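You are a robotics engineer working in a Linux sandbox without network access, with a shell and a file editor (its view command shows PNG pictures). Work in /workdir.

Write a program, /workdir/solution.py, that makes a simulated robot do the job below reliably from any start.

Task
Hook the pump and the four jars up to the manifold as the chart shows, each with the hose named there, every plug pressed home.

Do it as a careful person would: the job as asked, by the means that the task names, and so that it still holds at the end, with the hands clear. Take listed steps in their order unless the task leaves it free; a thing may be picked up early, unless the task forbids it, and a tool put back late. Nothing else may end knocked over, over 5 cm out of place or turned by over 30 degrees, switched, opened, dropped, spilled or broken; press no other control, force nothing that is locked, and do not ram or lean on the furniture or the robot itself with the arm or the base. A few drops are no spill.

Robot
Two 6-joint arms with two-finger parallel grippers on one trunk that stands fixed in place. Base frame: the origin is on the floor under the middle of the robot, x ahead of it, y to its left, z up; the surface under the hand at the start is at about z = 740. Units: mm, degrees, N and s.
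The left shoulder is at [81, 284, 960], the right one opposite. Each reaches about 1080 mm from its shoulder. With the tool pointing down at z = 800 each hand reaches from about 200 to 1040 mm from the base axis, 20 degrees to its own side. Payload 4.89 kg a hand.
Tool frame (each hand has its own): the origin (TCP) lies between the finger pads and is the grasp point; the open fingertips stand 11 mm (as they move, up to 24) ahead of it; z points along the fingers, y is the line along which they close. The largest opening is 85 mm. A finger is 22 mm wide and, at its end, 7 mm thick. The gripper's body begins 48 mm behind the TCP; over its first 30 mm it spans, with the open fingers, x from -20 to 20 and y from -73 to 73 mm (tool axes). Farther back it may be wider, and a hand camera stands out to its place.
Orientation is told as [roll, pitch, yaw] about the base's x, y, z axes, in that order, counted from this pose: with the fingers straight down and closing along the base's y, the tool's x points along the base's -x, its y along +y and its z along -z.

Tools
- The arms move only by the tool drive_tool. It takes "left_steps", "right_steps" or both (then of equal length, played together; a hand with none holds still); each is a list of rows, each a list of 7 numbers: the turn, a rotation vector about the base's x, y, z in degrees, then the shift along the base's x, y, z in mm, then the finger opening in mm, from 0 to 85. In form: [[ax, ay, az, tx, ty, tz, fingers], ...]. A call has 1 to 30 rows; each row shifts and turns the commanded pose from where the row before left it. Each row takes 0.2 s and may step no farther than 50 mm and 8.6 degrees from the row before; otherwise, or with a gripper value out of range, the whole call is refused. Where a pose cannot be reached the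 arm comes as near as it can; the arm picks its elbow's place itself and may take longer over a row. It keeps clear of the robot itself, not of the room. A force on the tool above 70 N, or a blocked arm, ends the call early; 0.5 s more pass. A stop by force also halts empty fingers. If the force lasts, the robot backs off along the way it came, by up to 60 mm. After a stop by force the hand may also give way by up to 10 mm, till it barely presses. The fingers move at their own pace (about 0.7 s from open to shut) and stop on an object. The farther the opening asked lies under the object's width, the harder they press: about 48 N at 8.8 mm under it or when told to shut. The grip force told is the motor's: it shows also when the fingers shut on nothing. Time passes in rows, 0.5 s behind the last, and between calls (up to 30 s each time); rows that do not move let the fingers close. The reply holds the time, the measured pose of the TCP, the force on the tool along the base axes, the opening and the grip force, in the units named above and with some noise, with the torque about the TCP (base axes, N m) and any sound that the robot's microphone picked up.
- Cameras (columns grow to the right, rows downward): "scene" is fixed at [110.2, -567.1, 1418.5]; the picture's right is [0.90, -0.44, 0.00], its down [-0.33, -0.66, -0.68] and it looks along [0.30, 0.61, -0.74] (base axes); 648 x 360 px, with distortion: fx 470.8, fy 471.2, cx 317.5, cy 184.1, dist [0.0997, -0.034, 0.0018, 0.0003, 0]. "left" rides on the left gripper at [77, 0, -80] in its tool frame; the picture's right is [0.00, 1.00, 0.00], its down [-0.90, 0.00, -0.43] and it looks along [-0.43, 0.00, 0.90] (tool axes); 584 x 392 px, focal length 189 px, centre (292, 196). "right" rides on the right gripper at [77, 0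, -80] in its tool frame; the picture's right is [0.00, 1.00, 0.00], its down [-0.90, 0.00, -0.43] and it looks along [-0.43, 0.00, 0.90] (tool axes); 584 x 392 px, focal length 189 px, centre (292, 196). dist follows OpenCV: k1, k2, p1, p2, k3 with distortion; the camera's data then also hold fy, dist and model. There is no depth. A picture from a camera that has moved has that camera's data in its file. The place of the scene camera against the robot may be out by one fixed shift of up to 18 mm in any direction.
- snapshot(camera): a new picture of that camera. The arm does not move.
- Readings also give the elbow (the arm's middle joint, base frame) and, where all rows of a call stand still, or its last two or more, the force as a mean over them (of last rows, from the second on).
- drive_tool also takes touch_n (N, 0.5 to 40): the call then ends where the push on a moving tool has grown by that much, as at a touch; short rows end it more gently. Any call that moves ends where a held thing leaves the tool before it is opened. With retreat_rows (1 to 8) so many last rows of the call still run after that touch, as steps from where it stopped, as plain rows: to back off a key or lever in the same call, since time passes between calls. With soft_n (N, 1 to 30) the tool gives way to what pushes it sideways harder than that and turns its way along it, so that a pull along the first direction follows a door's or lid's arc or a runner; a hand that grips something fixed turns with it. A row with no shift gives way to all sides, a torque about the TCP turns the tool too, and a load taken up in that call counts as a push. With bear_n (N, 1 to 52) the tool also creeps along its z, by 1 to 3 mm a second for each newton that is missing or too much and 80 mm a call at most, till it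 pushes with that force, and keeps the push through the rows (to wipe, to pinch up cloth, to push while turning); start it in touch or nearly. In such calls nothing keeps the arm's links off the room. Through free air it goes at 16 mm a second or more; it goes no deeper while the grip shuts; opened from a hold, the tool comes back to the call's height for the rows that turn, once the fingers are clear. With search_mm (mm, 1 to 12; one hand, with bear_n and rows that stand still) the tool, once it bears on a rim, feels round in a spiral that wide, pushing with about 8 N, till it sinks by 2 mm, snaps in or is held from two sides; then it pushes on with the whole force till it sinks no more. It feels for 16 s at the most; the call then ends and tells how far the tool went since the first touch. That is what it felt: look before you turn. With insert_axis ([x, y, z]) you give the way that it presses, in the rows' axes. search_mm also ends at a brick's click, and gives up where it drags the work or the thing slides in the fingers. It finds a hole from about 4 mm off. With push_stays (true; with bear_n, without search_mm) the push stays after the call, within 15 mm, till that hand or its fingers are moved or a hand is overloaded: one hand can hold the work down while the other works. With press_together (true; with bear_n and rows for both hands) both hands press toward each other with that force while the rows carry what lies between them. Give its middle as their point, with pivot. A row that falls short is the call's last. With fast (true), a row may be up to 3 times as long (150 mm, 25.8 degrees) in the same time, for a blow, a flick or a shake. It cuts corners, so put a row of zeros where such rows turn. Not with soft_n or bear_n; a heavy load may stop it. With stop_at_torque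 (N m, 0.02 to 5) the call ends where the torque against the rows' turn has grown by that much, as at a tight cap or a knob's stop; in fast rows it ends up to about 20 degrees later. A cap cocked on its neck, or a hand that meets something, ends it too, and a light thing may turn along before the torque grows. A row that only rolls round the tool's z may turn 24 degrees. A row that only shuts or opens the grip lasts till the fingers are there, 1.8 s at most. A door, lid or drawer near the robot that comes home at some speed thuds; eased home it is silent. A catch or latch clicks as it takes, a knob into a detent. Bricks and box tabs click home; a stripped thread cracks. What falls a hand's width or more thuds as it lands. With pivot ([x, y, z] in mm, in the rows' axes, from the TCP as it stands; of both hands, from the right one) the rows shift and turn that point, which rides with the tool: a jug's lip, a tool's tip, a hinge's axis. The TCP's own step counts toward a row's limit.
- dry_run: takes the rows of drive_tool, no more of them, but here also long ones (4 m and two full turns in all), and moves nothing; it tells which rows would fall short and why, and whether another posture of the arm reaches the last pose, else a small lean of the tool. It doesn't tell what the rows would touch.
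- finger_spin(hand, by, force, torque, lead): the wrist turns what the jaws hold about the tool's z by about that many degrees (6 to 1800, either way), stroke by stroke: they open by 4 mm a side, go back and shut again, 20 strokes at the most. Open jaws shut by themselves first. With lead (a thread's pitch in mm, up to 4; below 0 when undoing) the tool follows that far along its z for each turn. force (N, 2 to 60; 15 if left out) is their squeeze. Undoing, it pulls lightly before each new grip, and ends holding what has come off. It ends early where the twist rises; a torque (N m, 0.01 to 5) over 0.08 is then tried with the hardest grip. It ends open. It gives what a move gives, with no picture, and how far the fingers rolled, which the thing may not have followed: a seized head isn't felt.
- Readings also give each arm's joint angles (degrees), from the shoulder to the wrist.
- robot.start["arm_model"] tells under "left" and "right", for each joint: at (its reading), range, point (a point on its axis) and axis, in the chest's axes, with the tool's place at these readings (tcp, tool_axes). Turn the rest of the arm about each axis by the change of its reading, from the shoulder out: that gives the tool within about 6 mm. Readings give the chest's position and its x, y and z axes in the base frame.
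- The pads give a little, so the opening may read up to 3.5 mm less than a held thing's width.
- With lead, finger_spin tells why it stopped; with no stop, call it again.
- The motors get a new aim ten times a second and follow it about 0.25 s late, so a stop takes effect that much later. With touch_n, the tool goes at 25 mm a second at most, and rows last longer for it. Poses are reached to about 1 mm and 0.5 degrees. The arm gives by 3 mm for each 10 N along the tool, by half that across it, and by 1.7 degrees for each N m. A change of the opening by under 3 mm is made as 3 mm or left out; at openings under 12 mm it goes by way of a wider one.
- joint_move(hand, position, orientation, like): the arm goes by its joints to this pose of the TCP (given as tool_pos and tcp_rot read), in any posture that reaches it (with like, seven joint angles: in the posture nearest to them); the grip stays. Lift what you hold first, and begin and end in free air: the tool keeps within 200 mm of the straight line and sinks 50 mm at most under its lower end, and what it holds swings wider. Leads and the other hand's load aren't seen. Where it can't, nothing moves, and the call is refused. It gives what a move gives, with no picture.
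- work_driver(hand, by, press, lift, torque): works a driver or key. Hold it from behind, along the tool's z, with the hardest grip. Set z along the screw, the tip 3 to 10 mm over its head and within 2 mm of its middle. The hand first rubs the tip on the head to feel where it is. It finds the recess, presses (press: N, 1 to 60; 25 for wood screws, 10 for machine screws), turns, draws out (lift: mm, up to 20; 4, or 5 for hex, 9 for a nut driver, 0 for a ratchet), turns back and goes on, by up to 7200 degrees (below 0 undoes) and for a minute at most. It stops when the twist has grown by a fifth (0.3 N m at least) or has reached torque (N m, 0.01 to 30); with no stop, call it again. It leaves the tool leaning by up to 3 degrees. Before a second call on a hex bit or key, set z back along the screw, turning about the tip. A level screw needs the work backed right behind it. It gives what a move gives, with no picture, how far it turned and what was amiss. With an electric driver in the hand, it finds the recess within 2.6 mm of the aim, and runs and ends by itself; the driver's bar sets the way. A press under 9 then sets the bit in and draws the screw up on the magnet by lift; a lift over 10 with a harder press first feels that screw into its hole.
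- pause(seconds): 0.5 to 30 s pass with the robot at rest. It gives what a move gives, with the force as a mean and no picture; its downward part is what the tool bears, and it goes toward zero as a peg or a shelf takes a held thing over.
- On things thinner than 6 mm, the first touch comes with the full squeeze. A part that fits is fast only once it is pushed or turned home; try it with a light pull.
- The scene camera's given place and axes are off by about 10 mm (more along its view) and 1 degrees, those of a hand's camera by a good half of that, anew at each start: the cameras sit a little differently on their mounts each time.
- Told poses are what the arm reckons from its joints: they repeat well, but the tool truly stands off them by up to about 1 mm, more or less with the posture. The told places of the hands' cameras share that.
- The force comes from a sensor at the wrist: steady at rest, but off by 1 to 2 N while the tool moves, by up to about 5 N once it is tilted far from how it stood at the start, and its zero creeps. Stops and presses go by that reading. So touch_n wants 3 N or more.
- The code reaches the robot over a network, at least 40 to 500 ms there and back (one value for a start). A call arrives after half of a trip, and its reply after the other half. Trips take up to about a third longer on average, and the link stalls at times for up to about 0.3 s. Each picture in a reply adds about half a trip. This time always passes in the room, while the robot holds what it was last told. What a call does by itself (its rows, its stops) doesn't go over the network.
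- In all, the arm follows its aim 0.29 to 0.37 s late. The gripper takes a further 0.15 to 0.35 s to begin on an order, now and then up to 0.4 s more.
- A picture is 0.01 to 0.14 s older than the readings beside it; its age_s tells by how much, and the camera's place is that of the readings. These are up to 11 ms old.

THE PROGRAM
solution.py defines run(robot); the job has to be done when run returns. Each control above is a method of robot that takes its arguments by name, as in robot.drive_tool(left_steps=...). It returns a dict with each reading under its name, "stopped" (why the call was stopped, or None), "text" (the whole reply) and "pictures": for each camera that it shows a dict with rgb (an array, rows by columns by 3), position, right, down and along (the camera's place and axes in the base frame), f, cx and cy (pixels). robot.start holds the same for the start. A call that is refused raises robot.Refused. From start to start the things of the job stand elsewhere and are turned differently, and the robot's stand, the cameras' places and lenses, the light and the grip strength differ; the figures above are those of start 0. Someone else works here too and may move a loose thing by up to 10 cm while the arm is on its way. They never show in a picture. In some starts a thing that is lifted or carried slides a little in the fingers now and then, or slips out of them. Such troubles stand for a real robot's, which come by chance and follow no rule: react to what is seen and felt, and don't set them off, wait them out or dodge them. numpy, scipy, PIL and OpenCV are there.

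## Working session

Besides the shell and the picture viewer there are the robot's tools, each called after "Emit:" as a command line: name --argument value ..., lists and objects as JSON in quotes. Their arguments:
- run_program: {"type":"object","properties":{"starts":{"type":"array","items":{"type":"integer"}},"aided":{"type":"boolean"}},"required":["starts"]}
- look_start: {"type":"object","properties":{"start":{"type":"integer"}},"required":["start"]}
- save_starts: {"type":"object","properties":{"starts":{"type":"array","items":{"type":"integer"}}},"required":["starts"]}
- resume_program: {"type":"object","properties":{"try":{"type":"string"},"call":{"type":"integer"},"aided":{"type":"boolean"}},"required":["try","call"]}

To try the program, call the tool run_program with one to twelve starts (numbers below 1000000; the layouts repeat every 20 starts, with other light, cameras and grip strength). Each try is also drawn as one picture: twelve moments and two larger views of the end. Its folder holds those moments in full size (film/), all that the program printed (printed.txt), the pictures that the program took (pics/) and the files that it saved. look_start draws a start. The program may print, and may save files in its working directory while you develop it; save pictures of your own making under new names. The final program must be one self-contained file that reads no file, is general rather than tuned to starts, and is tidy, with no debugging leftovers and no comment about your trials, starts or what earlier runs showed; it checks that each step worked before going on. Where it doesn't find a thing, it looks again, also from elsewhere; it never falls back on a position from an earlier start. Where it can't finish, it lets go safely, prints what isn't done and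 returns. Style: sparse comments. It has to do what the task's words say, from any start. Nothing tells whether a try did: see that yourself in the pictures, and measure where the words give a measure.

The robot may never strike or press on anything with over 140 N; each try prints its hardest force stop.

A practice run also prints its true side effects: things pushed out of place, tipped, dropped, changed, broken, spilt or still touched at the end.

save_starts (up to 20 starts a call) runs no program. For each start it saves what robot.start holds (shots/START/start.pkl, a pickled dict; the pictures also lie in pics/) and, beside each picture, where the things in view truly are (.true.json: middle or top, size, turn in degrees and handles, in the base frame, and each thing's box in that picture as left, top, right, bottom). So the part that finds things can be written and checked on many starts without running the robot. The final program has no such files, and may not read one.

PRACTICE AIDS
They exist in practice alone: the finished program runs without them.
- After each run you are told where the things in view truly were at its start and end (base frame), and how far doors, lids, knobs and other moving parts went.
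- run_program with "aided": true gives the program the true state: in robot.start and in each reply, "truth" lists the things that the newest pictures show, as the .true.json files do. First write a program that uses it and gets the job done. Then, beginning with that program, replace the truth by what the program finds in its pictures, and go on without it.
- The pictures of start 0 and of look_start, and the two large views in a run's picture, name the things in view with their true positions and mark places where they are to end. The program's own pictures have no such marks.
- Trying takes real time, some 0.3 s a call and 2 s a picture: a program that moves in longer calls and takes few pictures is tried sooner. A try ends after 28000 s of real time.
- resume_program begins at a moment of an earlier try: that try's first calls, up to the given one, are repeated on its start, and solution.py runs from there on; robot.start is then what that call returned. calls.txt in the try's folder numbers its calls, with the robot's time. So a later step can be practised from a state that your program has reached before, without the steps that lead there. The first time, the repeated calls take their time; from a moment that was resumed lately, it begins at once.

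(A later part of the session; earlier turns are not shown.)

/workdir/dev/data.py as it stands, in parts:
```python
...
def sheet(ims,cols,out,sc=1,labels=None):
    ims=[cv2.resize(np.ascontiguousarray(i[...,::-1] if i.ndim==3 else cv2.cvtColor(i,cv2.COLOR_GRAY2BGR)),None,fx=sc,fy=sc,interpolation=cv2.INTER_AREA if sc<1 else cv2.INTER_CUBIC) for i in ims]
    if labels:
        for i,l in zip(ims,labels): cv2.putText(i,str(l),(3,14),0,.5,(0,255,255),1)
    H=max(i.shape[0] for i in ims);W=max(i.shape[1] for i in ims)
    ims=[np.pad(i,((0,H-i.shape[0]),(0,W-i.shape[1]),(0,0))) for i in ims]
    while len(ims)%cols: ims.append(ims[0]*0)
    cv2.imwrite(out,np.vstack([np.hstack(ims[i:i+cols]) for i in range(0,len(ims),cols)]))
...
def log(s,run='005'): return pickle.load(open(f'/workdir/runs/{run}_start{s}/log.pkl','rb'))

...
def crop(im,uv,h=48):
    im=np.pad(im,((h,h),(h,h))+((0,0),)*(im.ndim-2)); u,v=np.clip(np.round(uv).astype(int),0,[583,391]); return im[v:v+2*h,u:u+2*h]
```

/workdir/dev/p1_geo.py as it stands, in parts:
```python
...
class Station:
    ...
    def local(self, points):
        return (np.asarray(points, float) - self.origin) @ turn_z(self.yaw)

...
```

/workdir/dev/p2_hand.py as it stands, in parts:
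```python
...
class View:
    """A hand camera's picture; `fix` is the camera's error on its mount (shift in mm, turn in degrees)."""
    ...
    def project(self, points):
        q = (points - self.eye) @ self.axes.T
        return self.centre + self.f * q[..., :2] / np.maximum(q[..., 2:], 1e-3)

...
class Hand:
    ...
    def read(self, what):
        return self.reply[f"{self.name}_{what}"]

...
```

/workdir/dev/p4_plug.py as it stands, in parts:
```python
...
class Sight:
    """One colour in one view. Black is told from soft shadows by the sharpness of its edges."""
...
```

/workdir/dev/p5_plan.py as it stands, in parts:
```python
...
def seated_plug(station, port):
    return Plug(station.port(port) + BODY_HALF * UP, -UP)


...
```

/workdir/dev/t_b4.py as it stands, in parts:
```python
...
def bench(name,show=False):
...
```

```bash
cd /workdir/dev; cat p1_geo.py p2_hand.py
```

```text
"""Connects the pump and the four jars to the manifold with the five hoses."""
import contextlib
import copy
import itertools

import cv2
import numpy as np
from scipy import ndimage
from scipy.optimize import least_squares
from scipy.spatial import cKDTree
from scipy.spatial.transform import Rotation

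HANDS = ("left", "right")
UP = np.array([0.0, 0.0, 1.0])
TOOL_DOWN = np.diag([-1.0, 1.0, -1.0])
CAMERA_IN_TOOL = np.array([77.0, 0.0, -80.0])
CAMERA_AXES = np.array([[0.0, 1.0, 0.0], [-0.9, 0.0, -0.43], [-0.43, 0.0, 0.9]])
TABLE_Z = 740.0
WALL_GAP = 650.0

# The station's frame: origin on the table under its middle, x toward the jars, y to the left.
PORTS = {
    "PUMP port": (-64.0, 45.0, 44.0), "BEANS port": (-64.0, -7.0, 44.0), "PEAS port": (-64.0, -59.0, 44.0),
    "CORN port": (-64.0, -111.0, 44.0), "APPLE port": (-64.0, -163.0, 44.0), "pump": (-53.2, 140.0, 72.0),
    "corn jar": (61.1, 144.0, 156.0), "beans jar": (61.1, 48.0, 156.0),
    "apple jar": (61.1, -48.0, 156.0), "peas jar": (61.1, -144.0, 156.0),
}
JARS = [name for name in PORTS if name.endswith("jar")]
MANIFOLD = [name for name in PORTS if name.endswith("port")]
STATION_BOXES = [((-120, -200, 0), (120, 200, 14)), ((-100, -190, 0), (-48, 72, 44)),
                 ((-102, 98, 0), (-18, 182, 72))]


def unit(v):
    v = np.asarray(v, float)
    return v / np.linalg.norm(v, axis=-1, keepdims=True)


def wrap(deg):
    return (deg + 180.0) % 360.0 - 180.0


def azimuth(v):
    return np.degrees(np.arctan2(v[..., 1], v[..., 0]))


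def turn_z(deg):
    return Rotation.from_euler("z", deg, degrees=True).as_matrix()


def tool_axes(yaw, pitch):
    """Pitch above zero swings the fingers toward the camera's side."""
    angles = np.stack(np.broadcast_arrays(pitch, yaw), -1)
    return Rotation.from_euler("yz", angles, degrees=True).as_matrix() @ TOOL_DOWN


def pose_of(pos, yaw, pitch):
    return np.array([*pos, yaw, pitch], float)


def densify(way, step=20.0, turn=5.0):
    out = [np.asarray(way[0], float)]
    for a, b in zip(way[:-1], way[1:]):
        d = b - a
        n = int(np.ceil(max(np.linalg.norm(d[:3]) / step, np.linalg.norm(d[3:]) / turn, 1e-6)))
        out += [a + d * (i + 1) / n for i in range(n)]
    return np.array(out)


def box_distance(points, low, high):
    low, high = np.asarray(low, float), np.asarray(high, float)
    q = np.abs(points - (low + high) / 2) - (high - low) / 2
    return np.linalg.norm(np.maximum(q, 0), axis=-1) + np.minimum(q.max(-1), 0)


def post_distance(points, centre, radius, top):
    side = np.linalg.norm(points[..., :2] - np.asarray(centre)[:2], axis=-1) - radius
    over = points[..., 2] - top
    return np.hypot(np.maximum(side, 0), np.maximum(over, 0)) + np.minimum(np.maximum(side, over), 0)


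def segment_distance(points, a, b):
    d = b - a
    t = np.clip(((points - a) * d).sum(-1) / (d * d).sum(-1), 0, 1)
    return np.linalg.norm(points - a - t[..., None] * d, axis=-1)


class Station:
    def __init__(self, origin, yaw):
        self.origin, self.yaw = np.array(origin, float), float(yaw)
        self.shift = {name: np.zeros(3) for name in PORTS}
        self.wall = self.origin[1] + WALL_GAP

    def world(self, local):
        return self.origin + np.asarray(local, float) @ turn_z(self.yaw).T

    def local(self, points):
        return (np.asarray(points, float) - self.origin) @ turn_z(self.yaw)

    def port(self, name):
        return self.world(PORTS[name] + self.shift[name])

    def distance(self, points):
        """Distance to the table, the wall, the station, the jars and the room kept for the chart."""
        p = self.local(points)
        d = [p[..., 2], self.wall - points[..., 1]]
        d += [box_distance(p, low, high) for low, high in STATION_BOXES]
        for name in JARS:
            d += [post_distance(p, PORTS[name], 43, 144), post_distance(p, PORTS[name], 15, 156)]
        slope = (120 - p[..., 0]) * 0.876 + p[..., 2] * 0.482
        d.append(np.maximum.reduce([slope, np.abs(p[..., 1] + 40) - 300, p[..., 2] - 285]))
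        return np.minimum.reduce(d)


def gripper_spheres(opening):
    """Rows of x, y, z, radius in the tool's frame; the fingers come first."""
    half = opening / 2
    rows = []
    for s in (-1, 1):
        rows += [(x, s * (half + 3.5), z, 4) for x in (-7.5, 0, 7.5) for z in (20, 12, 4, -4)]
    for s in (-1, 1):
        rows += [(x, s * (half + 9), -16, 10) for x in (-4, 4)]
        rows += [(x, s * (half + 14), -34, 14) for x in (-6, 6)]
        rows += [(0, s * (0.3 * half + 42), -56, 18), (0, s * 42, -76, 22)]
    rows += [(0, 0, -68, 26), (0, 0, -95, 40), (0, 0, -125, 42), (48, 0, -98, 16), (79, 0, -90, 25)]
    return np.array(rows, float)


FINGER_SPHERES = 24


class Arm:
    """Closed-form link places of one arm in its elbow-up posture."""

    def __init__(self, model, chest):
        p = np.array(model["point"]) + chest
        across = unit(model["axis"][1])
        self.base = p[0]
        self.upper_offset, self.fore_offset, self.wrist_offset = ((p[i] - p[0]) @ across for i in (1, 4, 5))
        flat = lambda v: np.linalg.norm(v - (v @ across) * across)
        self.upper, self.fore = flat(p[3] - p[1]), flat(p[4] - p[3])
        tcp = np.array(model["tcp"]) + chest
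        along = np.array(model["tool_axes"]) @ UP
        self.wrist_back = abs((tcp - p[5]) @ along)
        self.wrist_link = np.linalg.norm(tcp - p[5] - ((tcp - p[5]) @ along) * along)

    def joints(self, poses):
        """The wrist, the joint before it, the elbow and the level direction of the elbow's axis."""
        z = tool_axes(poses[:, 3], poses[:, 4])[:, :, 2]
        wrist = poses[:, :3] - self.wrist_back * z
        rel = wrist - self.base
        pan = np.arctan2(rel[:, 1], rel[:, 0]) - np.arcsin(np.clip(self.wrist_offset / np.hypot(*rel.T[:2]), -1, 1))
        ahead = np.stack([np.cos(pan), np.sin(pan), 0 * pan], -1)
        across = np.cross(UP, ahead)
        knee = wrist - self.wrist_link * unit(np.cross(z, across))
        x, h = ((knee - self.base) * ahead).sum(-1), knee[:, 2] - self.base[2]
        span = np.hypot(x, h)
        lift = np.arctan2(h, x) + np.arccos(np.clip(
            (self.upper ** 2 + span ** 2 - self.fore ** 2) / (2 * self.upper * span), -1, 1))
        elbow = self.base + self.upper * (np.cos(lift)[:, None] * ahead + np.sin(lift)[:, None] * UP)
        return wrist, knee, elbow, across

    def inner_distance(self, points, poses):
        """From the points of each pose to the base, the shoulder and the upper arm at that pose."""
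        _, _, elbow, across = (v[:, None] for v in self.joints(poses))
        shoulder = self.base + self.upper_offset * across
        return np.minimum.reduce([
            segment_distance(points, shoulder, elbow + self.upper_offset * across) - 52,
            segment_distance(points, self.base, shoulder + 20 * np.sign(self.wrist_offset) * across) - 62,
            segment_distance(points, self.base + 20 * UP, self.base - 160 * UP) - 62])

    def spheres(self, poses, opening):
        """Centres and radii along the hand and arm, and the margin (mm) to the arm's own limits."""
        axes = tool_axes(poses[:, 3], poses[:, 4])
        z = axes[:, :, 2]
        wrist, knee, elbow, across = self.joints(poses)
        link, side = unit(wrist - knee), np.sign(self.wrist_offset) * across
        fore_start = elbow + self.fore_offset * across
        fore_end = knee + (self.fore_offset - self.wrist_offset) * across
        parts = [(wrist + 70 * z, 44), (wrist + 35 * z, 44), (wrist, 46), (wrist - 25 * z, 44),
                 (wrist - 50 * link, 44), (knee, 46), (knee - 20 * link, 44), (knee - 60 * side, 44),
                 (fore_end, 46), (fore_end - 25 * side, 44)]
        parts += [(fore_end + t * (fore_start - fore_end), 42) for t in (0.15, 0.3, 0.45)]
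        grip = gripper_spheres(opening)
        centres = np.concatenate([poses[:, None, :3] + np.einsum("nij,kj->nki", axes, grip[:, :3]),
                                  np.stack([c for c, _ in parts], 1)], 1)
        radii = np.concatenate([grip[:, 3], [r for _, r in parts]])

        own = (self.inner_distance(centres, poses) - radii)[:, FINGER_SPHERES:-3].min(1)
        span = np.linalg.norm(knee - self.wrist_offset * across - self.base, axis=1)
        reach = np.linalg.norm((wrist - self.base)[:, :2], axis=1)
        roll = np.degrees(np.arctan2(-(axes[:, :, 1] * link).sum(-1),
                                     (axes[:, :, 1] * np.cross(link, z)).sum(-1)))
        margin = np.minimum.reduce([own - 30, self.upper + self.fore - 4 - span, span - 125,
                                    reach - abs(self.wrist_offset) - 25, 2 * (168 - np.abs(roll))])
        return centres, radii, margin


class Trouble(Exception):
    """A step didn't work."""


class Misplaced(Trouble):
    """A port isn't where it was measured."""


class Awkward(Trouble):
    """A held plug has to be laid down in the open and taken anew."""


class View:
    """A hand camera's picture; `fix` is the camera's error on its mount (shift in mm, turn in degrees)."""

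    def __init__(self, picture, pose, opening, fix):
        self.rgb = np.asarray(picture["rgb"])
        self.pose, self.opening = pose, opening
        self.f = float(picture["f"])
        self.centre = np.array([picture["cx"], picture["cy"]], float) - 0.5
        self.told_axes = np.array([picture["right"], picture["down"], picture["along"]], float)
        self.told_eye = np.array(picture["position"], float)
        self.correct(fix)

    def correct(self, fix):
        self.eye = self.told_eye + fix[:3] @ self.told_axes
        self.axes = Rotation.from_rotvec(fix[3:], degrees=True).as_matrix() @ self.told_axes

    def depth(self, points):
        return (points - self.eye) @ self.axes[2]

    def project(self, points):
        q = (points - self.eye) @ self.axes.T
        return self.centre + self.f * q[..., :2] / np.maximum(q[..., 2:], 1e-3)

    def rays(self, pixels):
        q = (np.asarray(pixels, float) - self.centre) / self.f
        return unit(np.concatenate([q, np.ones_like(q[..., :1])], -1) @ self.axes)

    def on_level(self, pixel, z):
        ray = self.rays(pixel)
        return self.eye + ray * (z - self.eye[2]) / ray[2]

    def sample(self, image, points, outside=0.0):
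        uv = self.project(points).astype(np.float32)
        flat = uv.reshape(-1, 2)
        flat = np.pad(flat, ((0, -len(flat) % 1024), (0, 0))).reshape(-1, 1024, 2)
        got = cv2.remap(image, flat, None, cv2.INTER_LINEAR, borderValue=[outside] * 3)
        return got.reshape(-1, *image.shape[2:])[:uv.size // 2].reshape(uv.shape[:-1] + image.shape[2:])

    def free(self):
        """1 where the gripper doesn't hide the room."""
        mask = np.ones(self.rgb.shape[:2], np.uint8)
        axes = tool_axes(*self.pose[3:])
        half = self.opening / 2
        tip = 25.0 - 12.0 * (self.opening / 85) ** 2
        parts = [[(x, y, z) for x in (-38, 38) for y in (-45, 45) for z in (-48, -80) if x < 0 or z < -50]
                 + [(22, -45, -46), (22, 45, -46)]]
        for s in (-1, 1):
            parts.append([(x, s * (half + y), z) for x in (-12, 12) for y in (-0.5, 9) for z in (tip, tip - 40)])
            parts.append([(x, s * (half + y), tip - 36) for x in (-15, 15) for y in (-3, 22)]
                         + [(x, s * y, -68) for x in (-21, 21) for y in (4, 68 + 0.2 * half)])
        for corners in parts:
            uv = self.project(self.pose[:3] + np.array(corners, float) @ axes.T)
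            cv2.fillConvexPoly(mask, cv2.convexHull(np.round(uv).astype(np.int32)), 0)
        return mask.astype(np.float32)


class Hand:
    def __init__(self, robot, name):
        self.robot, self.name = robot, name
        self.side = 1 if name == "left" else -1
        self.arm = Arm(robot.start["arm_model"][name], np.array(robot.start["chest position"], float))
        self.reply = robot.start
        self.opening = min(85.0, self.read("opening"))
        self.fix = np.zeros(6)
        self.snaps = 0
        self.other = None

    def read(self, what):
        return self.reply[f"{self.name}_{what}"]

    def force(self):
        return np.array(self.read("ft_force"), float)

    def axes(self):
        return Rotation.from_euler("xyz", self.read("tcp_rot"), degrees=True).as_matrix() @ TOOL_DOWN

    def unwind(self, pose):
        """The same pose with its yaw in the range of the last joint."""
        middle = azimuth(pose[:3] - self.arm.base) - 15 * np.sign(self.arm.wrist_offset)
        return pose_of(pose[:3], middle + wrap(pose[3] - middle), pose[4])

    def pose(self):
        _, pitch, yaw = self.read("tcp_rot")
        return self.unwind(pose_of(self.read("tool_pos"), yaw, pitch))

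    def drive(self, rows, **options):
        rows = [[float(v) for v in row] for row in rows]
        self.reply = self.robot.drive_tool(**{f"{self.name}_steps": rows}, **options)
        self.snaps += "snap" in str(self.reply.get("heard"))
        return self.reply["stopped"]

    def rows_along(self, way, step, turn):
        poses = densify([self.pose()] + list(way), step, turn)
        axes = tool_axes(poses[:, 3], poses[:, 4])
        axes[0] = self.axes()
        turns = Rotation.from_matrix(axes[1:] @ axes[:-1].transpose(0, 2, 1)).as_rotvec(degrees=True)
        return [[*t, *s, self.opening] for t, s in zip(turns, np.diff(poses[:, :3], axis=0))]

    def follow(self, way, step=40.0, turn=7.0, **options):
        """Drives through the poses; tells why it was stopped, if it was."""
        rows = self.rows_along(way, step, turn)
        for i in range(0, len(rows), 30):
            stopped = self.drive(rows[i:i + 30], **options)
            if stopped:
                return stopped
        return None

    def can_follow(self, way):
        for step, turn in ((60, 12), (120, 24), (250, 45)):
            rows = self.rows_along(way, step, turn)
            if len(rows) <= 30:
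                break
        try:
            reply = self.robot.dry_run(**{f"{self.name}_steps": [[float(v) for v in row] for row in rows]})
        except self.robot.Refused:
            return False
        return not any("fall short" in key for key in reply)

    def set_fingers(self, opening):
        self.opening = opening
        self.drive([[0, 0, 0, 0, 0, 0, opening]])

    def look(self):
        picture = self.robot.snapshot(camera=self.name)["pictures"][self.name]
        return View(picture, self.pose(), self.read("opening"), self.fix)

    def camera_pose(self, eye, yaw, pitch):
        return self.unwind(pose_of(eye - tool_axes(yaw, pitch) @ CAMERA_IN_TOOL, yaw, pitch))
```

```bash
cd /workdir/dev; cat p3_station.py p5_plan.py
```

```text
def level_grid(centre, half_x, half_y, cell):
    x, y = np.meshgrid(np.arange(-half_x, half_x + cell / 2, cell), np.arange(-half_y, half_y + cell / 2, cell),
                       indexing="ij")
    return np.asarray(centre, float) + np.stack([x, y, 0 * x], -1)


def hole_response(view, grid, cell):
    """How much darker than all sides round it a hole-sized spot is, over a level grid."""
    grey = view.sample(view.rgb.astype(np.float32).max(-1), grid)
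    seen = view.sample(view.free(), grid) > 0.99
    spot = cv2.GaussianBlur(grey, (0, 0), 1.2 / cell)
    sides = [ndimage.shift(spot, 7.5 / cell * np.array([np.cos(a), np.sin(a)]), order=0, mode="nearest")
             for a in np.arange(8) * np.pi / 4]
    around = np.min(sides, 0)
    seen = ndimage.minimum_filter(seen, int(14 / cell) | 1, mode="nearest")
    return np.maximum(around - spot, 0) / (around + 25) * seen, grey


def find_hole(view, point, within):
    """The pixel of the hole that lies within so many mm of the point, or None."""
    cell = 0.5
    grid = level_grid(point, within + 9, within + 9, cell)
    response, grey = hole_response(view, grid, cell)
    response *= np.linalg.norm(grid - point, axis=-1) <= within
    best = np.unravel_index(response.argmax(), response.shape)
    if response[best] < 0.15:
        return None
    middle = grid[best]
    for _ in range(3):
        away = np.linalg.norm(grid - middle, axis=-1)
        ground = np.median(grey[(away > 5.5) & (away < 8)])
        dark = (ground - grey) / max(ground - grey[away < 3].min(), 1)
        weight = np.clip(dark - 0.3, 0, 0.4) * (away < 5.5)
        if weight.sum() == 0:
            return None
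        middle = (grid * weight[..., None]).sum((0, 1)) / weight.sum()
    return view.project(middle)


def spot_station(view):
    """A rough place of the station from one picture, and how well it fits (0 to 1)."""
    cell = 2.0
    middle = np.array([520.0, view.eye[1], TABLE_Z])
    maps = {}
    for group in (JARS, MANIFOLD):
        grid = level_grid(middle + PORTS[group[0]][2] * UP, 380, 520, cell)
        response = np.minimum(hole_response(view, grid, cell)[0] / 0.15, 1)
        rgb = cv2.blur(view.sample(view.rgb.astype(np.float32), grid), (9, 9))
        pale = np.clip((rgb.min(-1) / (rgb.max(-1) + 20) - 0.5) / 0.15, 0, 1)
        both = pale * (0.4 + 0.6 * cv2.GaussianBlur(ndimage.maximum_filter(response, 5), (0, 0), 1))
        maps.update({name: both * (1.0 if group is JARS else 0.5) for name in group})
    r, g, b = np.moveaxis(view.sample(view.rgb.astype(np.float32), grid + (72 - 44) * UP) + 5, -1, 0)
    maps["pump"] = cv2.blur(((r > 1.6 * g) & (b > 0.85 * g)).astype(np.float32), (25, 25))
    best = (0.0, None)
    for yaw in np.arange(-45, 45.1, 1.5):
        total = 0
        for name, image in maps.items():
            dx, dy, _ = turn_z(yaw) @ PORTS[name] / cell
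            total = total + cv2.warpAffine(image, np.array([[1, 0, -dy], [0, 1, -dx]]), image.shape[::-1])
        at = np.unravel_index(total.argmax(), total.shape)
        if total[at] / 7.5 > best[0]:
            best = (total[at] / 7.5, Station([*grid[at][:2], TABLE_Z], yaw))
    return best[::-1]


def sight_holes(view, station, names, slack):
    """Pixels of the named holes; with slack, the pattern may lie that many mm off as a whole."""
    shift = np.zeros(3)
    if slack:
        total = 0
        for name in names:
            grid = level_grid(station.port(name), slack + 9, slack + 9, 1.0)
            response = np.minimum(hole_response(view, grid, 1.0)[0], 0.35)
            total = total + cv2.GaussianBlur(ndimage.maximum_filter(response, 9), (0, 0), 2)
        total = total[9:-9, 9:-9]
        shift[:2] = np.array(np.unravel_index(total.argmax(), total.shape)) - slack
    found = {name: find_hole(view, station.port(name) + shift, 8 if slack else 3) for name in names}
    return {name: pixel for name, pixel in found.items() if pixel is not None}


def survey(views, rough, names, fix=None):
    """Fits the station's place, and the camera's error unless given, to the holes in the views."""
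    def build(x):
        station = Station(x[6:9], x[9])
        station.shift.update({name: np.append(x[10 + 2 * i:12 + 2 * i], 0) for i, name in enumerate(JARS)})
        for view in views:
            view.correct(x[:6])
        return station

    def misses(x):
        station = build(x)
        off = [(view.project(station.port(name)) - pixel) / 0.3 for view, name, pixel in sightings]
        return np.concatenate(off + [(x - prior) / spread])

    prior = np.concatenate([np.zeros(6) if fix is None else fix, rough.origin, [rough.yaw], np.zeros(8)])
    spread = np.array([12.0] * 3 + [1.5] * 3 + [60, 60, 3, 15] + [0.01] * 8)
    if fix is not None:
        spread[:6], spread[8:10] = 1e-3 * spread[:6], (1, 2)
    x = prior.copy()
    for slack in (36, 16, 8, 0):
        station = build(x)
        sightings = [(view, name, pixel) for view in views
                     for name, pixel in sight_holes(view, station, names, slack).items()]
        if not slack:
            spread[10:] = 1.0
        for loss, scale in (("soft_l1", 3.0), ("cauchy", 2.0)):
            x = least_squares(misses, x, loss=loss, f_scale=scale, x_scale=spread).x
    off = np.linalg.norm(misses(x)[:2 * len(sightings)].reshape(-1, 2), axis=1) * 0.3
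    return build(x), x[:6], [s for s, e in zip(sightings, off) if e < 0.8]


GAPE = 29.0
WITHDRAWAL = 85.0


def held_plug(tilt):
    """Where a plug lies in the tool's frame when the fingers lean by `tilt` and just clear its support."""
    a = np.radians(tilt)
    along, above = np.array([np.cos(a), 0, np.sin(a)]), np.array([np.sin(a), 0, -np.cos(a)])
    return Plug(np.array([-11, 0, 23.7]) + along * (22 * np.cos(a) - 9.5) + above * 6.5, along)


def tilt_of(held):
    return np.degrees(np.arctan2(held.axis[2], held.axis[0]))


def raised(pose, by):
    return pose + [0, 0, by, 0, 0]


def backed(pose, by):
    return pose_of(pose[:3] + turn_z(pose[3]) @ [-by, 0, 0.3 * by], *pose[3:])


def poised(grasp, tilt, by):
    """The pose from which the fingers come down on a plug, square to its axis."""
    return pose_of(grasp[:3] - by * tool_axes(grasp[3], grasp[4] - tilt)[:, 2], *grasp[3:])


def seated_plug(station, port):
    return Plug(station.port(port) + BODY_HALF * UP, -UP)


class Hose:
    """What is known of one hose: the ports that it is seated in and where a loose plug of it was last."""

    def __init__(self, colour, length, side, ports):
        self.colour, self.length, self.side, self.ports = colour, length, side, ports
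        self.seated, self.unsure, self.loose, self.carried = [], [], None, False

    def open_ports(self):
        return [port for port in self.ports if port not in self.seated]

    def other_end(self, station):
        return station.port(self.seated[0]) if self.seated else self.loose.centre

    def trailing_plug(self, station, centre):
        """How the loose plug is likely to lie at this place; close to the seated end it stands on its barb."""
        lead = self.other_end(station) - centre
        dip = 45 if np.linalg.norm(lead[:2]) < 210 else 8
        return Plug(centre, tool_axes(azimuth(lead), -dip)[:, 0])

    def arch(self, station):
        """Points along the curves in which the hose is likely to stand."""
        ends = [seated_plug(station, port) for port in self.seated]
        if len(ends) == 1 and not self.carried:
            ends += [self.loose, self.trailing_plug(station, self.loose.centre)]
        t = np.linspace(0, 1, 30)[:, None]
        curves = [np.zeros((0, 3))]
        for end in ends[1:]:
            for handle in range(20, 320, 20):
                a, b = (plug.at(-np.array([BODY_HALF, BODY_HALF + handle])) for plug in (ends[0], end))
                curve = (1 - t) ** 3 * a[0] + 3 * t * (1 - t) * ((1 - t) * a[1] + t * b[1]) + t ** 3 * b[0]
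                if np.linalg.norm(np.diff(curve, axis=0), axis=1).sum() > self.length:
                    break
            curves.append(curve)
        return np.concatenate(curves)


class Planner:
    """Chooses one hand's poses and ways round the station and the hoses as they stand now."""

    def __init__(self, hand, station, hoses):
        self.hand, self.station = hand, station
        self.tops = [station.port(port) + 45 * UP for hose in hoses for port in hose.seated]
        self.arches, self.finished = (
            cKDTree(np.concatenate([hose.arch(station) for hose in some] + [[1e4 * UP]]))
            for some in (hoses, [hose for hose in hoses if not hose.open_ports()]))

    def room(self, poses, opening=GAPE, arches=None):
        """For each pose, the room of the fingers, of the rest of the arm, to its limits and to the hoses."""
        centres, radii, margin = self.hand.arm.spheres(np.array(poses), opening)
        other = self.hand.other
        apart = other.arm.inner_distance(centres[:, FINGER_SPHERES:], other.pose()[None]) - radii[FINGER_SPHERES:]
        margin = np.minimum(margin, apart.min(1) - 35)
        gap = np.minimum.reduce([self.station.distance(centres)]
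                                + [post_distance(centres, top, 9.5, top[2]) for top in self.tops]) - radii
        hoses = (arches or self.arches).query(centres, distance_upper_bound=150)[0] - radii
        return gap[:, :FINGER_SPHERES].min(1), gap[:, FINGER_SPHERES:].min(1), margin, hoses.min(1)

    def cramp(self, poses):
        """A cost for working at these poses; infinite where there is no room."""
        fingers, arm, margin, hoses = (v.min() for v in self.room(poses, arches=self.finished))
        if fingers < -2 or arm < 3 or margin < 0:
            return np.inf
        return max(20 - arm, 0) * 2 + max(40 - margin, 0) * 0.7 + max(30 - hoses, 0) * 0.8

    def airy(self, poses):
        """For each pose, whether the open hand can hover there without touching anything."""
        fingers, arm, margin, hoses = self.room(poses, 85)
        return (fingers > 38) & (arm > 25) & (margin > 15) & (hoses > 50)

    def holding(self, held, plug, yaw):
        pitch = tilt_of(held) - plug.dip(yaw)
        return self.hand.unwind(pose_of(plug.centre - tool_axes(yaw, pitch) @ held.centre, yaw, pitch))

    def parks(self):
        """Resting poses, the best first; the left arm swings out so that its shoulder is out of the way."""
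        if self.hand.side < 0:
            return [pose_of([420, y, z], 0, 0) for y, z in ((-420, 1120), (-480, 1200))]
        y = min(820, self.station.wall - 80)
        return [pose_of([x, y, 1200], yaw, 0) for x, yaw in ((100, 90), (200, 60), (350, 30), (450, 0))]

    def seats(self, held, hose, port):
        """Costs and poses for seating a held plug, the best first.

        The jars are loose and light, so the hand must not end up inside the hose's arch: the hose is
        to lead sideways or away from it, and a jar that closes an arch is met along the row of jars.
        """
        lead = azimuth(hose.other_end(self.station) - self.station.port(port))
        liked = -100 * self.hand.side if port not in MANIFOLD and hose.seated else 0
        options = []
        for turn in range(-120, 121, 10):
            seat = self.holding(held, seated_plug(self.station, port), self.station.yaw + turn)
            cost = self.cramp([seat, raised(seat, 30), raised(seat, 70), backed(seat, 40), backed(seat, WITHDRAWAL)])
            options.append((cost + 0.4 * max(abs(wrap(lead - seat[3])) - 95, 0) + 0.2 * abs(turn - liked), seat))
        return sorted((o for o in options if o[0] < np.inf), key=lambda o: o[0])

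    def grasps(self, plug, hose, port):
        """Costs, tilts and yaws for taking a plug, the best first; those that can't seat it come last."""
        options = []
        for tilt in range(0, 66, 5):
            seats = self.seats(held_plug(tilt), hose, port) if tilt >= 25 else []
            for turn in range(-180, 180, 10):
                yaw = azimuth(-plug.axis) + turn
                skew = plug.skew(yaw)
                if skew < 0.52 and abs(tilt - plug.dip(yaw)) < 70:
                    grasp = self.holding(held_plug(tilt), plug, yaw)
                    cost = self.cramp([grasp, raised(grasp, 30), raised(grasp, 60), poised(grasp, tilt, 45)])
                    cost += 0.6 * abs(tilt - 52) + 150 * skew + 0.05 * abs(grasp[3])
                    options.append((cost + (seats[0][0] if seats and skew < 0.2 else 500), tilt, yaw))
        return sorted(o for o in options if o[0] < np.inf)

    def clearing(self, held, hose, otherwise):
        """The pose that lays a held plug flat on the free table beside the station, if there is room."""
        for x, y in ((-120, 330), (-60, 380), (-140, 280)):
            centre = self.station.world([x, hose.side * y, 16])
            yaw = azimuth(hose.other_end(self.station) - centre) if hose.seated else self.station.yaw
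            pose = self.holding(held, Plug(centre, -turn_z(yaw)[:, 0]), yaw)
            if self.cramp([pose, raised(pose, 45)]) < np.inf and np.linalg.norm(pose - otherwise) > 30:
                return pose
        return otherwise

    def vantages(self, target, nearest):
        """Three poses, well apart and clear of the hoses, from which the camera sees the target."""
        x, y, height, turn, pitch = np.array(list(itertools.product(
            range(-160, 121, 40), range(-160, 161, 40), nearest + np.array([0, 40, 90, 150, 220]),
            range(-120, 121, 40), (-15, 10, 35)))).T
        eyes = target + np.stack([x, y, height], -1)
        axes = tool_axes(self.station.yaw + turn, pitch)
        poses = np.column_stack([eyes - axes @ CAMERA_IN_TOOL, self.station.yaw + turn, pitch])
        aside, down, along = CAMERA_AXES @ np.einsum("nij,ni->jn", axes, target - eyes)
        keep = np.flatnonzero((np.abs(aside) < 0.45 * along) & (down < 0.05 * along) & (down > -0.55 * along))
        keep = keep[self.airy(poses[keep])]
        poses, rays = poses[keep], unit(eyes[keep] - target)
        cost = np.linalg.norm(eyes[keep] - target, axis=1) + 0.3 * np.abs(turn[keep])
        chosen = []
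        while len(chosen) < 3 and np.isfinite(cost).any():
            best = cost.argmin()
            chosen.append(self.hand.unwind(poses[best]))
            cost = cost + 0.2 * np.linalg.norm(poses[:, 3:] - poses[best, 3:], axis=1)
            cost[rays @ rays[best] > np.cos(np.radians(27))] = np.inf
        return chosen

    def tether(self, poses, hose):
        """A cost for pulling a carried hose taut, winding it round the hand or taking it off the table."""
        lead = hose.other_end(self.station) - poses[:, :3]
        span = np.linalg.norm(lead, axis=1)
        taut = max(span.max() - max(hose.length - 90, span[0], span[-1]), 0)
        wound = np.abs(np.unwrap(wrap(azimuth(lead) - poses[:, 3]), period=360)).max()
        ahead = self.station.local(poses[:, :3])[:, 0]
        return 8 * taut + 4 * max(wound - 150, 0) * bool(hose.seated) + 3 * max(min(-130, ahead[0]) - ahead.min(), 0)

    def ways(self, goal, hose=None):
        """Ways from the hand's pose to the goal that keep clear, the best first."""
        start = self.hand.pose()
        ways = [[goal]]
        heights = [z for z in TABLE_Z + np.arange(90, 490, 55) if z > min(start[2], goal[2])]
        for top in [max(start[2], goal[2])] + heights:
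            first, last = raised(start, max(top - start[2], 0)), raised(goal, max(top - goal[2], 0))
            ways += [[first, goal], [last, goal], [first, last, goal]]
            for ahead, share, turned in itertools.product((0, -60, 90), (0.0, 0.5, 1.0), (0.0, 0.5, 1.0)):
                middle = first + (last - first) * [share, share, share, turned, turned] + [ahead, 0, 0, 0, 0]
                ways.append([first, middle, last, goal])

        def length(way):
            steps = np.diff([start] + way, axis=0)
            return np.linalg.norm(steps * [1, 1, 1, 1.5, 1.5], axis=1).sum()

        ends = self.room([start, goal], self.hand.opening)
        wanted = [min(want, v.min() - 2) for want, v in zip((38 if hose else 18, 18, 5), ends)]
        rated = []
        for way in sorted(ways, key=length):
            if sum(cost < length(way) for cost, _ in rated) > 5:
                break
            poses = densify([start] + way)
            fingers, arm, margin, hoses = self.room(poses, self.hand.opening)
            if all(v.min() >= want for v, want in zip((fingers, arm, margin), wanted)):
                cost = (2 if hose else 8) * np.maximum(45 - hoses, 0).sum()
                cost += np.maximum(30 - np.minimum(arm, margin), 0).sum()
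                rated.append((length(way) + cost + (self.tether(poses, hose) if hose else 0), way))
        return [way for _, way in sorted(rated, key=lambda r: r[0])]
```

```bash
cd /workdir/dev; cat t_b4.py data.py dbg.py mk.sh mkfinal.py; ls /tmp/bench4.pkl; ls /workdir /workdir/tries | tail -50
```

```text
import os; os.environ['OMP_NUM_THREADS']=os.environ['OPENBLAS_NUM_THREADS']='1'
from data import *
load_code(globals()); cv2.setNumThreads(1)
if not os.path.exists('/tmp/bench4.pkl'):
    B=[]
    for d in sorted(glob.glob('/workdir/runs/01[1256]_*'))+['/workdir/runs/017_start213']:
        if not os.path.exists(d+'/log.pkl'): continue
        L=pickle.load(open(d+'/log.pkl','rb')); st=[l for l in L if l['tag']=='calibrated'][1]; st=Station(st['origin'],st['yaw']); n=0
        for i,l in enumerate(L):
            if l['tag']=='found' and l['colour']=='black':
                P=[m for m in L[:i] if m['tag']=='pic'][-3:]
                if '213' in d:
                    if P[-1]['n'] not in (22,28,31): continue
                    T=[(st.world([-77,207,21]),50)]
                else:
                    T=[[t for t in m['truth'] or [] if t['name']=='black hose plug'] for m in P]
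                    T=[(np.array(t['centre']),90-t['tilt']) for t in T[0] if all(any(np.linalg.norm(np.array(t['centre'])-u['centre'])<1.6 for u in tt) for tt in T) and np.linalg.norm(np.array(t['centre'])-st.port('PUMP port'))>15]
                T=[t for t in T if np.linalg.norm(t[0][:2]-np.mean([m['pic']['position'][:2] for m in P],0))<200]
                if T and n<7:
                    n+=1; B.append((d[14:],P[0]['n'],l.get('near'),st.origin,st.yaw,T,[{k:m[k] for k in ('pic','pose','op','fix')} for m in P]))
    pickle.dump(B,open('/tmp/bench4.pkl','wb'))
B=pickle.load(open('/tmp/bench4.pkl','rb'))
def one(b):
    d,n,near,o,yaw,T,P=b; st=Station(o,yaw)
    S=[Sight(View(dict(m['pic'],rgb=cv2.imdecode(m['pic']['png'],1)),m['pose'],m['op'],m['fix']),'black') for m in P]
    c=T[0][0]; w=70 if near==125 else 130
    F=find_plugs(S,st,np.append(c[:2]-w,716),np.append(c[:2]+w,max(856,c[2]+40)))
    F=[f for f in F if np.linalg.norm(f.centre-seated_plug(st,'PUMP port').centre)>20]
    out=[]
    for c,dip in T:
        G=[f for f in F if np.linalg.norm(f.at(6)-c)<12]
        f=max(G,key=lambda p:p.quality) if G else None
        out.append((d,n,near,st.local(c).round(),dip,*((np.linalg.norm(f.at(6)-c),abs(f.dip()-dip),f.quality) if f else (99,99,0))))
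    false=max([f.quality for f in F if all(np.linalg.norm(f.at(6)-c)>12 for c,_ in T) and not(f.centre[2]<759 and f.quality>.5 and abs(st.local(f.centre)[1])>240)]+[0])
    return out,false
def bench(name,show=False):
    import multiprocessing as mp
    with mp.get_context('fork').Pool(2) as p: R=p.map(one,B,4)
    O=[o for r,_ in R for o in r]; F=np.array([f for _,f in R])
    for tag,sel in (('board',lambda o:o[3][1]>235 and o[4]<8),('other',lambda o:not(o[3][1]>235 and o[4]<8))):
        E=np.array([o[5:] for o in O if sel(o)],float)
        print(name,tag,len(E),'err med/p90',np.median(E[:,0]).round(1),np.percentile(E[:,0],90).round(1),'>3mm',(E[:,0]>3).sum(),'dip>10',(E[:,1]>10).sum(),'q<.42',(E[:,2]<.42).sum(),'q p10/med',np.percentile(E[:,2],[10,50]).round(2))
    print(name,'false >.42:',(F>.42).sum(),'>.5:',(F>.5).sum(),'max',F.max().round(2),flush=True)
    if show:
        for o in O:
            if o[5]>3 or o[7]<.45: print('  ',o[0],o[1],o[2],o[3].tolist(),o[4],np.round(o[5:],2).tolist())
if __name__=='__main__': print(len(B)); bench('base',True)
import sys,pickle,glob; sys.path.insert(0,'/workdir/dev')
import numpy as np,cv2
def sheet(ims,cols,out,sc=1,labels=None):
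    ims=[cv2.resize(np.ascontiguousarray(i[...,::-1] if i.ndim==3 else cv2.cvtColor(i,cv2.COLOR_GRAY2BGR)),None,fx=sc,fy=sc,interpolation=cv2.INTER_AREA if sc<1 else cv2.INTER_CUBIC) for i in ims]
    if labels:
        for i,l in zip(ims,labels): cv2.putText(i,str(l),(3,14),0,.5,(0,255,255),1)
    H=max(i.shape[0] for i in ims);W=max(i.shape[1] for i in ims)
    ims=[np.pad(i,((0,H-i.shape[0]),(0,W-i.shape[1]),(0,0))) for i in ims]
    while len(ims)%cols: ims.append(ims[0]*0)
    cv2.imwrite(out,np.vstack([np.hstack(ims[i:i+cols]) for i in range(0,len(ims),cols)]))
S=[0,1,2,3,4,5,6,7,9,13,14,19]
def log(s,run='005'): return pickle.load(open(f'/workdir/runs/{run}_start{s}/log.pkl','rb'))

def pics(d):
    L=pickle.load(open(d+'/log.pkl','rb'))
    for l in L:
        if l['tag']=='pic' and 'png' in l['pic']: l['pic']['rgb']=cv2.imdecode(l['pic']['png'],1)
    return L
def load_code(g,parts=('p1_geo','p2_hand','p3_station','p4_plug','p5_plan','p6_job')):
    exec(''.join(open(f'/workdir/dev/{p}.py').read() for p in parts),g)
def crop(im,uv,h=48):
    im=np.pad(im,((h,h),(h,h))+((0,0),)*(im.ndim-2)); u,v=np.clip(np.round(uv).astype(int),0,[583,391]); return im[v:v+2*h,u:u+2*h]


import pickle as _pk, traceback as _tb
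_run = run
_LOG, _TXT, _ST = [], [], {"calls": 0, "t": 0}


def _fmt(v):
    if isinstance(v, (np.ndarray, float, np.floating)):
        return str(np.round(np.asarray(v, float), 2 if np.abs(v).max() < 1.01 else 1).tolist()) if np.size(v) else "[]"
    if isinstance(v, (list, tuple)):
        return "(" + ", ".join(_fmt(x) for x in v) + ")"
    return str(v)


def note(tag, **k):
    _LOG.append(dict(tag=tag, call=_ST["calls"], **k))
    if tag == "TROUBLE" and sum("TROUBLE" in t for t in _TXT) >= 5:
        raise RuntimeError("too many troubles")
    _TXT.append(f"c{_ST['calls']} t{_ST['t']:.0f} p{_ST.get('pics', 0)} {tag} " + " ".join(f"{a}={_fmt(b)}" for a, b in k.items()))


class _Spy:
    def __init__(self, robot):
        self.robot, self.start, self.Refused = robot, robot.start, robot.Refused

    def __getattr__(self, name):
        def call(**k):
            r = getattr(self.robot, name)(**k)
            _ST["calls"] += 1
            _ST["t"] = r.get("time", _ST["t"])
            if r.get("heard") and "snap" not in str(r.get("heard")):
                note("heard", what=r.get("heard"))
            if name == "dry_run" and any("fall short" in key for key in r):
                note("dry", text=r["text"][:110].replace("\n", " "))
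            if name == "snapshot":
                _ST["truth"] = r.get("truth")
            return r
        return call


_look = Hand.look


def _spy_look(self):
    v = _look(self)
    _ST["pics"] = _ST.get("pics", 0) + 1
    _LOG.append(dict(tag="pic", n=_ST["pics"], call=_ST["calls"], hand=self.name, pose=v.pose, op=v.opening, fix=self.fix.copy(), truth=_ST.get("truth"),
                     pic=dict(png=cv2.imencode(".png", v.rgb)[1], f=v.f, cx=v.centre[0] + .5, cy=v.centre[1] + .5, position=v.told_eye,
                              right=v.told_axes[0], down=v.told_axes[1], along=v.told_axes[2])))
    return v


Hand.look = _spy_look


def run(robot):
    try:
        _run(_Spy(robot))
    except Exception as e:
        note("CRASH", text=_tb.format_exc())
        print("CRASH", repr(e)[:200])
    print("troubles", [t[:70] for t in _TXT if "TROUBLE" in t or " snag " in t or " again " in t][:5])
    _pk.dump(_LOG, open("log.pkl", "wb"))
    open("notes.txt", "w").write("\n".join(_TXT) + "\n")
cd /workdir/dev; cat p1_geo.py p2_hand.py p3_station.py p4_plug.py p5_plan.py p6_job.py "$@" > ../solution.py; python -m py_compile ../solution.py
import re
s=''.join(open(f'/workdir/dev/{p}.py').read() for p in ('p1_geo','p2_hand','p3_station','p4_plug','p5_plan','p6_job'))
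s=''.join(l for l in s.splitlines(True) if not l.strip().startswith('note('))
s=s.replace('for cost, tilt, yaw in grasps[attempt','for _, tilt, yaw in grasps[attempt').replace('for cost, seat in self.plan().seats(self.held','for _, seat in self.plan().seats(self.held')
open('/workdir/solution.py','w').write(s)
compile(s,'solution.py','exec')
print(len(s.splitlines()),'lines')
/tmp/bench4.pkl
/workdir:
__pycache__
charts_check.png
dev
dev_bak1
dev_bak2
pics
runs
shots
solution.py
start0
v.pngls: cannot access '/workdir/tries': No such file or directory
```

```bash
cd /workdir/dev; python - <<'E'
s=open('t_b4.py').read()
s=s.replace("B=pickle.load(open('/tmp/bench4.pkl','rb'))\n","""B=pickle.load(open('/tmp/bench4.pkl','rb'))
B=[(*b[:5],[t for t in b[5] if np.linalg.norm(Station(b[3],b[4]).local(t[0])-[-53,140,80])>15],b[6]) for b in B]
B=[b for b in B if b[5]]
""")
s=s.replace("    F=[f for f in F if np.linalg.norm(f.centre-seated_plug(st,'PUMP port').centre)>20]","    F=[f for f in F if all(np.linalg.norm(f.centre-seated_plug(st,p).centre)>20 for p in ('PUMP port','pump'))]")
open('t_b4.py','w').write(s)
E
time python t_b4.py | cut -c1-150
```

```text
104
base board 92 err med/p90 1.0 1.9 >3mm 0 dip>10 0 q<.42 0 q p10/med [0.62 0.72]
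base other 58 err med/p90 1.8 99.0 >3mm 16 dip>10 12 q<.42 16 q p10/med [0.   0.55]
base false >.42: 2 >.5: 0 max 0.46
   011_start13 24 None [-107.0, 262.0, 15.0] 0 [1.95, 0.0, 0.45]
   011_start13 31 None [-95.0, 238.0, 18.0] 29 [10.68, 29.0, 0.41]
   011_start13 34 None [-95.0, 238.0, 18.0] 29 [3.39, 29.0, 0.38]
   011_start13 37 None [-95.0, 238.0, 18.0] 29 [2.75, 3.75, 0.32]
   011_start13 40 None [-95.0, 238.0, 18.0] 29 [99, 99, 0]
   011_start13 49 None [-95.0, 238.0, 18.0] 29 [10.71, 29.0, 0.37]
   011_start13 52 None [-95.0, 238.0, 18.0] 29 [4.31, 18.01, 0.45]
   011_start15 35 None [-94.0, 251.0, 25.0] 56 [1.89, 6.51, 0.38]
   011_start15 53 None [-60.0, 220.0, 19.0] 66 [99, 99, 0]
   011_start8 30 None [-138.0, 288.0, 22.0] 40 [3.43, 3.64, 0.64]
   012_start27 24 125 [-120.0, 225.0, 21.0] 40 [1.32, 3.29, 0.44]
   012_start29 23 125 [-133.0, 254.0, 19.0] 31 [3.59, 3.38, 0.66]
   015_start40 24 125 [-99.0, 243.0, 18.0] 29 [1.31, 2.78, 0.44]
   015_start40 28 190 [-76.0, 202.0, 23.0] 72 [99, 99, 0]
   015_start40 31 270 [-76.0, 202.0, 23.0] 72 [99, 99, 0]
   015_start40 34 270 [-76.0, 202.0, 23.0] 72 [99, 99, 0]
   015_start47 28 190 [-112.0, 212.0, 24.0] 49 [1.32, 5.09, 0.33]
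   015_start47 31 125 [-112.0, 212.0, 24.0] 49 [4.26, 3.33, 0.36]
   015_start47 34 270 [-112.0, 212.0, 24.0] 49 [4.24, 2.2, 0.31]
   017_start213 20 190 [-77.0, 207.0, 21.0] 50 [99, 99, 0]
   017_start213 26 270 [-77.0, 207.0, 21.0] 50 [99, 99, 0]
   017_start213 29 270 [-77.0, 207.0, 21.0] 50 [99, 99, 0]
real	1m37.633s
user	2m41.468s
sys	0m4.011s
```

```bash
cd /workdir/dev; cat > t_b5.py <<'E'
from t_b4 import *
want=[('011_start13',31),('011_start13',40),('011_start15',35),('011_start15',53),('012_start27',24),('015_start40',24),('015_start40',28),('015_start47',31),('017_start213',20),('017_start213',26)]
ims=[]
for w in want:
    b=[b for b in B if (b[0],b[1])==w][0]
    row=[]
    for m in b[6]:
        v=View(dict(m['pic'],rgb=cv2.imdecode(m['pic']['png'],1)),m['pose'],m['op'],m['fix'])
        s=Sight(v,'black'); uv=v.project(b[5][0][0])
        g=np.clip(255*(v.rgb/255.)**0.6,0,255).astype(np.uint8)
        row+=[crop(g,uv,30),crop((s.mask*255).astype(np.uint8),uv,30)]
    ims+=row
sheet(ims,12,'/workdir/v.png',2.2)
E
python t_b5.py
```

```text
(no output)
```

View /workdir/v.png

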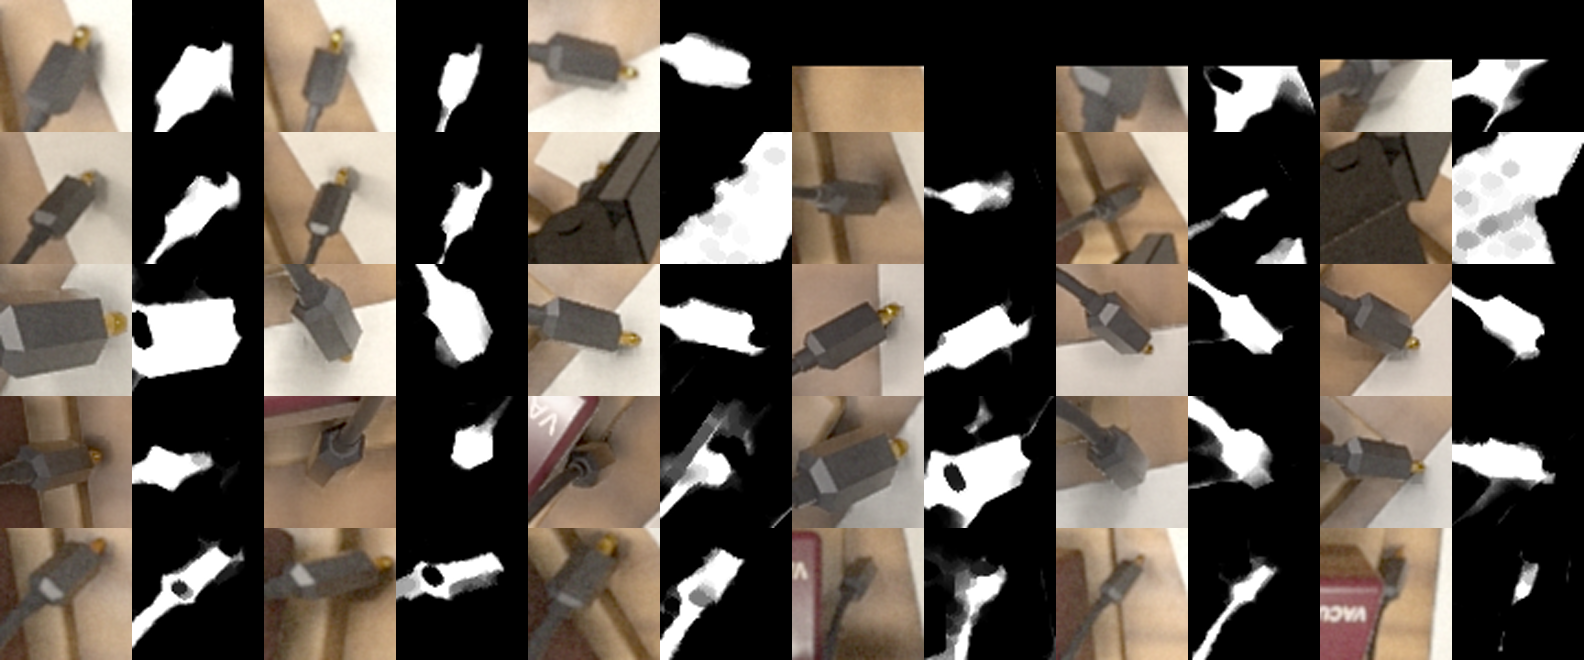

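```bash
cd /workdir/dev; cat > t_b6.py <<'E'
import t_b4
from t_b4 import *
G=t_b4.__dict__
init0=Sight.__init__
def mk(k,w=1.0,blur=0.6):
    def init(self,view,colour):
        init0(self,view,colour)
        rgb=cv2.GaussianBlur(view.rgb.astype(np.float32),(0,0),blur)+8
        self.dark=(-w*np.log(rgb.mean(-1))-k*np.log(rgb[...,0]/rgb[...,1:].mean(-1))).astype(np.float32)
    Sight.__init__=init
for k in (1.0,2.0,3.0):
    mk(k); bench(f'k{k}')
E
time python t_b6.py | cut -c1-150
```

```text
k1.0 board 92 err med/p90 1.0 1.9 >3mm 0 dip>10 0 q<.42 0 q p10/med [0.62 0.71]
k1.0 other 58 err med/p90 1.9 99.0 >3mm 16 dip>10 13 q<.42 15 q p10/med [0.   0.56]
k1.0 false >.42: 2 >.5: 0 max 0.47
k2.0 board 92 err med/p90 1.0 1.9 >3mm 0 dip>10 0 q<.42 0 q p10/med [0.61 0.71]
k2.0 other 58 err med/p90 2.0 99.0 >3mm 17 dip>10 12 q<.42 10 q p10/med [0.   0.57]
k2.0 false >.42: 2 >.5: 0 max 0.47
k3.0 board 92 err med/p90 1.1 1.9 >3mm 0 dip>10 0 q<.42 1 q p10/med [0.59 0.7 ]
k3.0 other 58 err med/p90 2.1 99.0 >3mm 20 dip>10 12 q<.42 10 q p10/med [0.   0.59]
k3.0 false >.42: 5 >.5: 0 max 0.48
real	4m27.453s
user	8m10.053s
sys	0m10.461s
```

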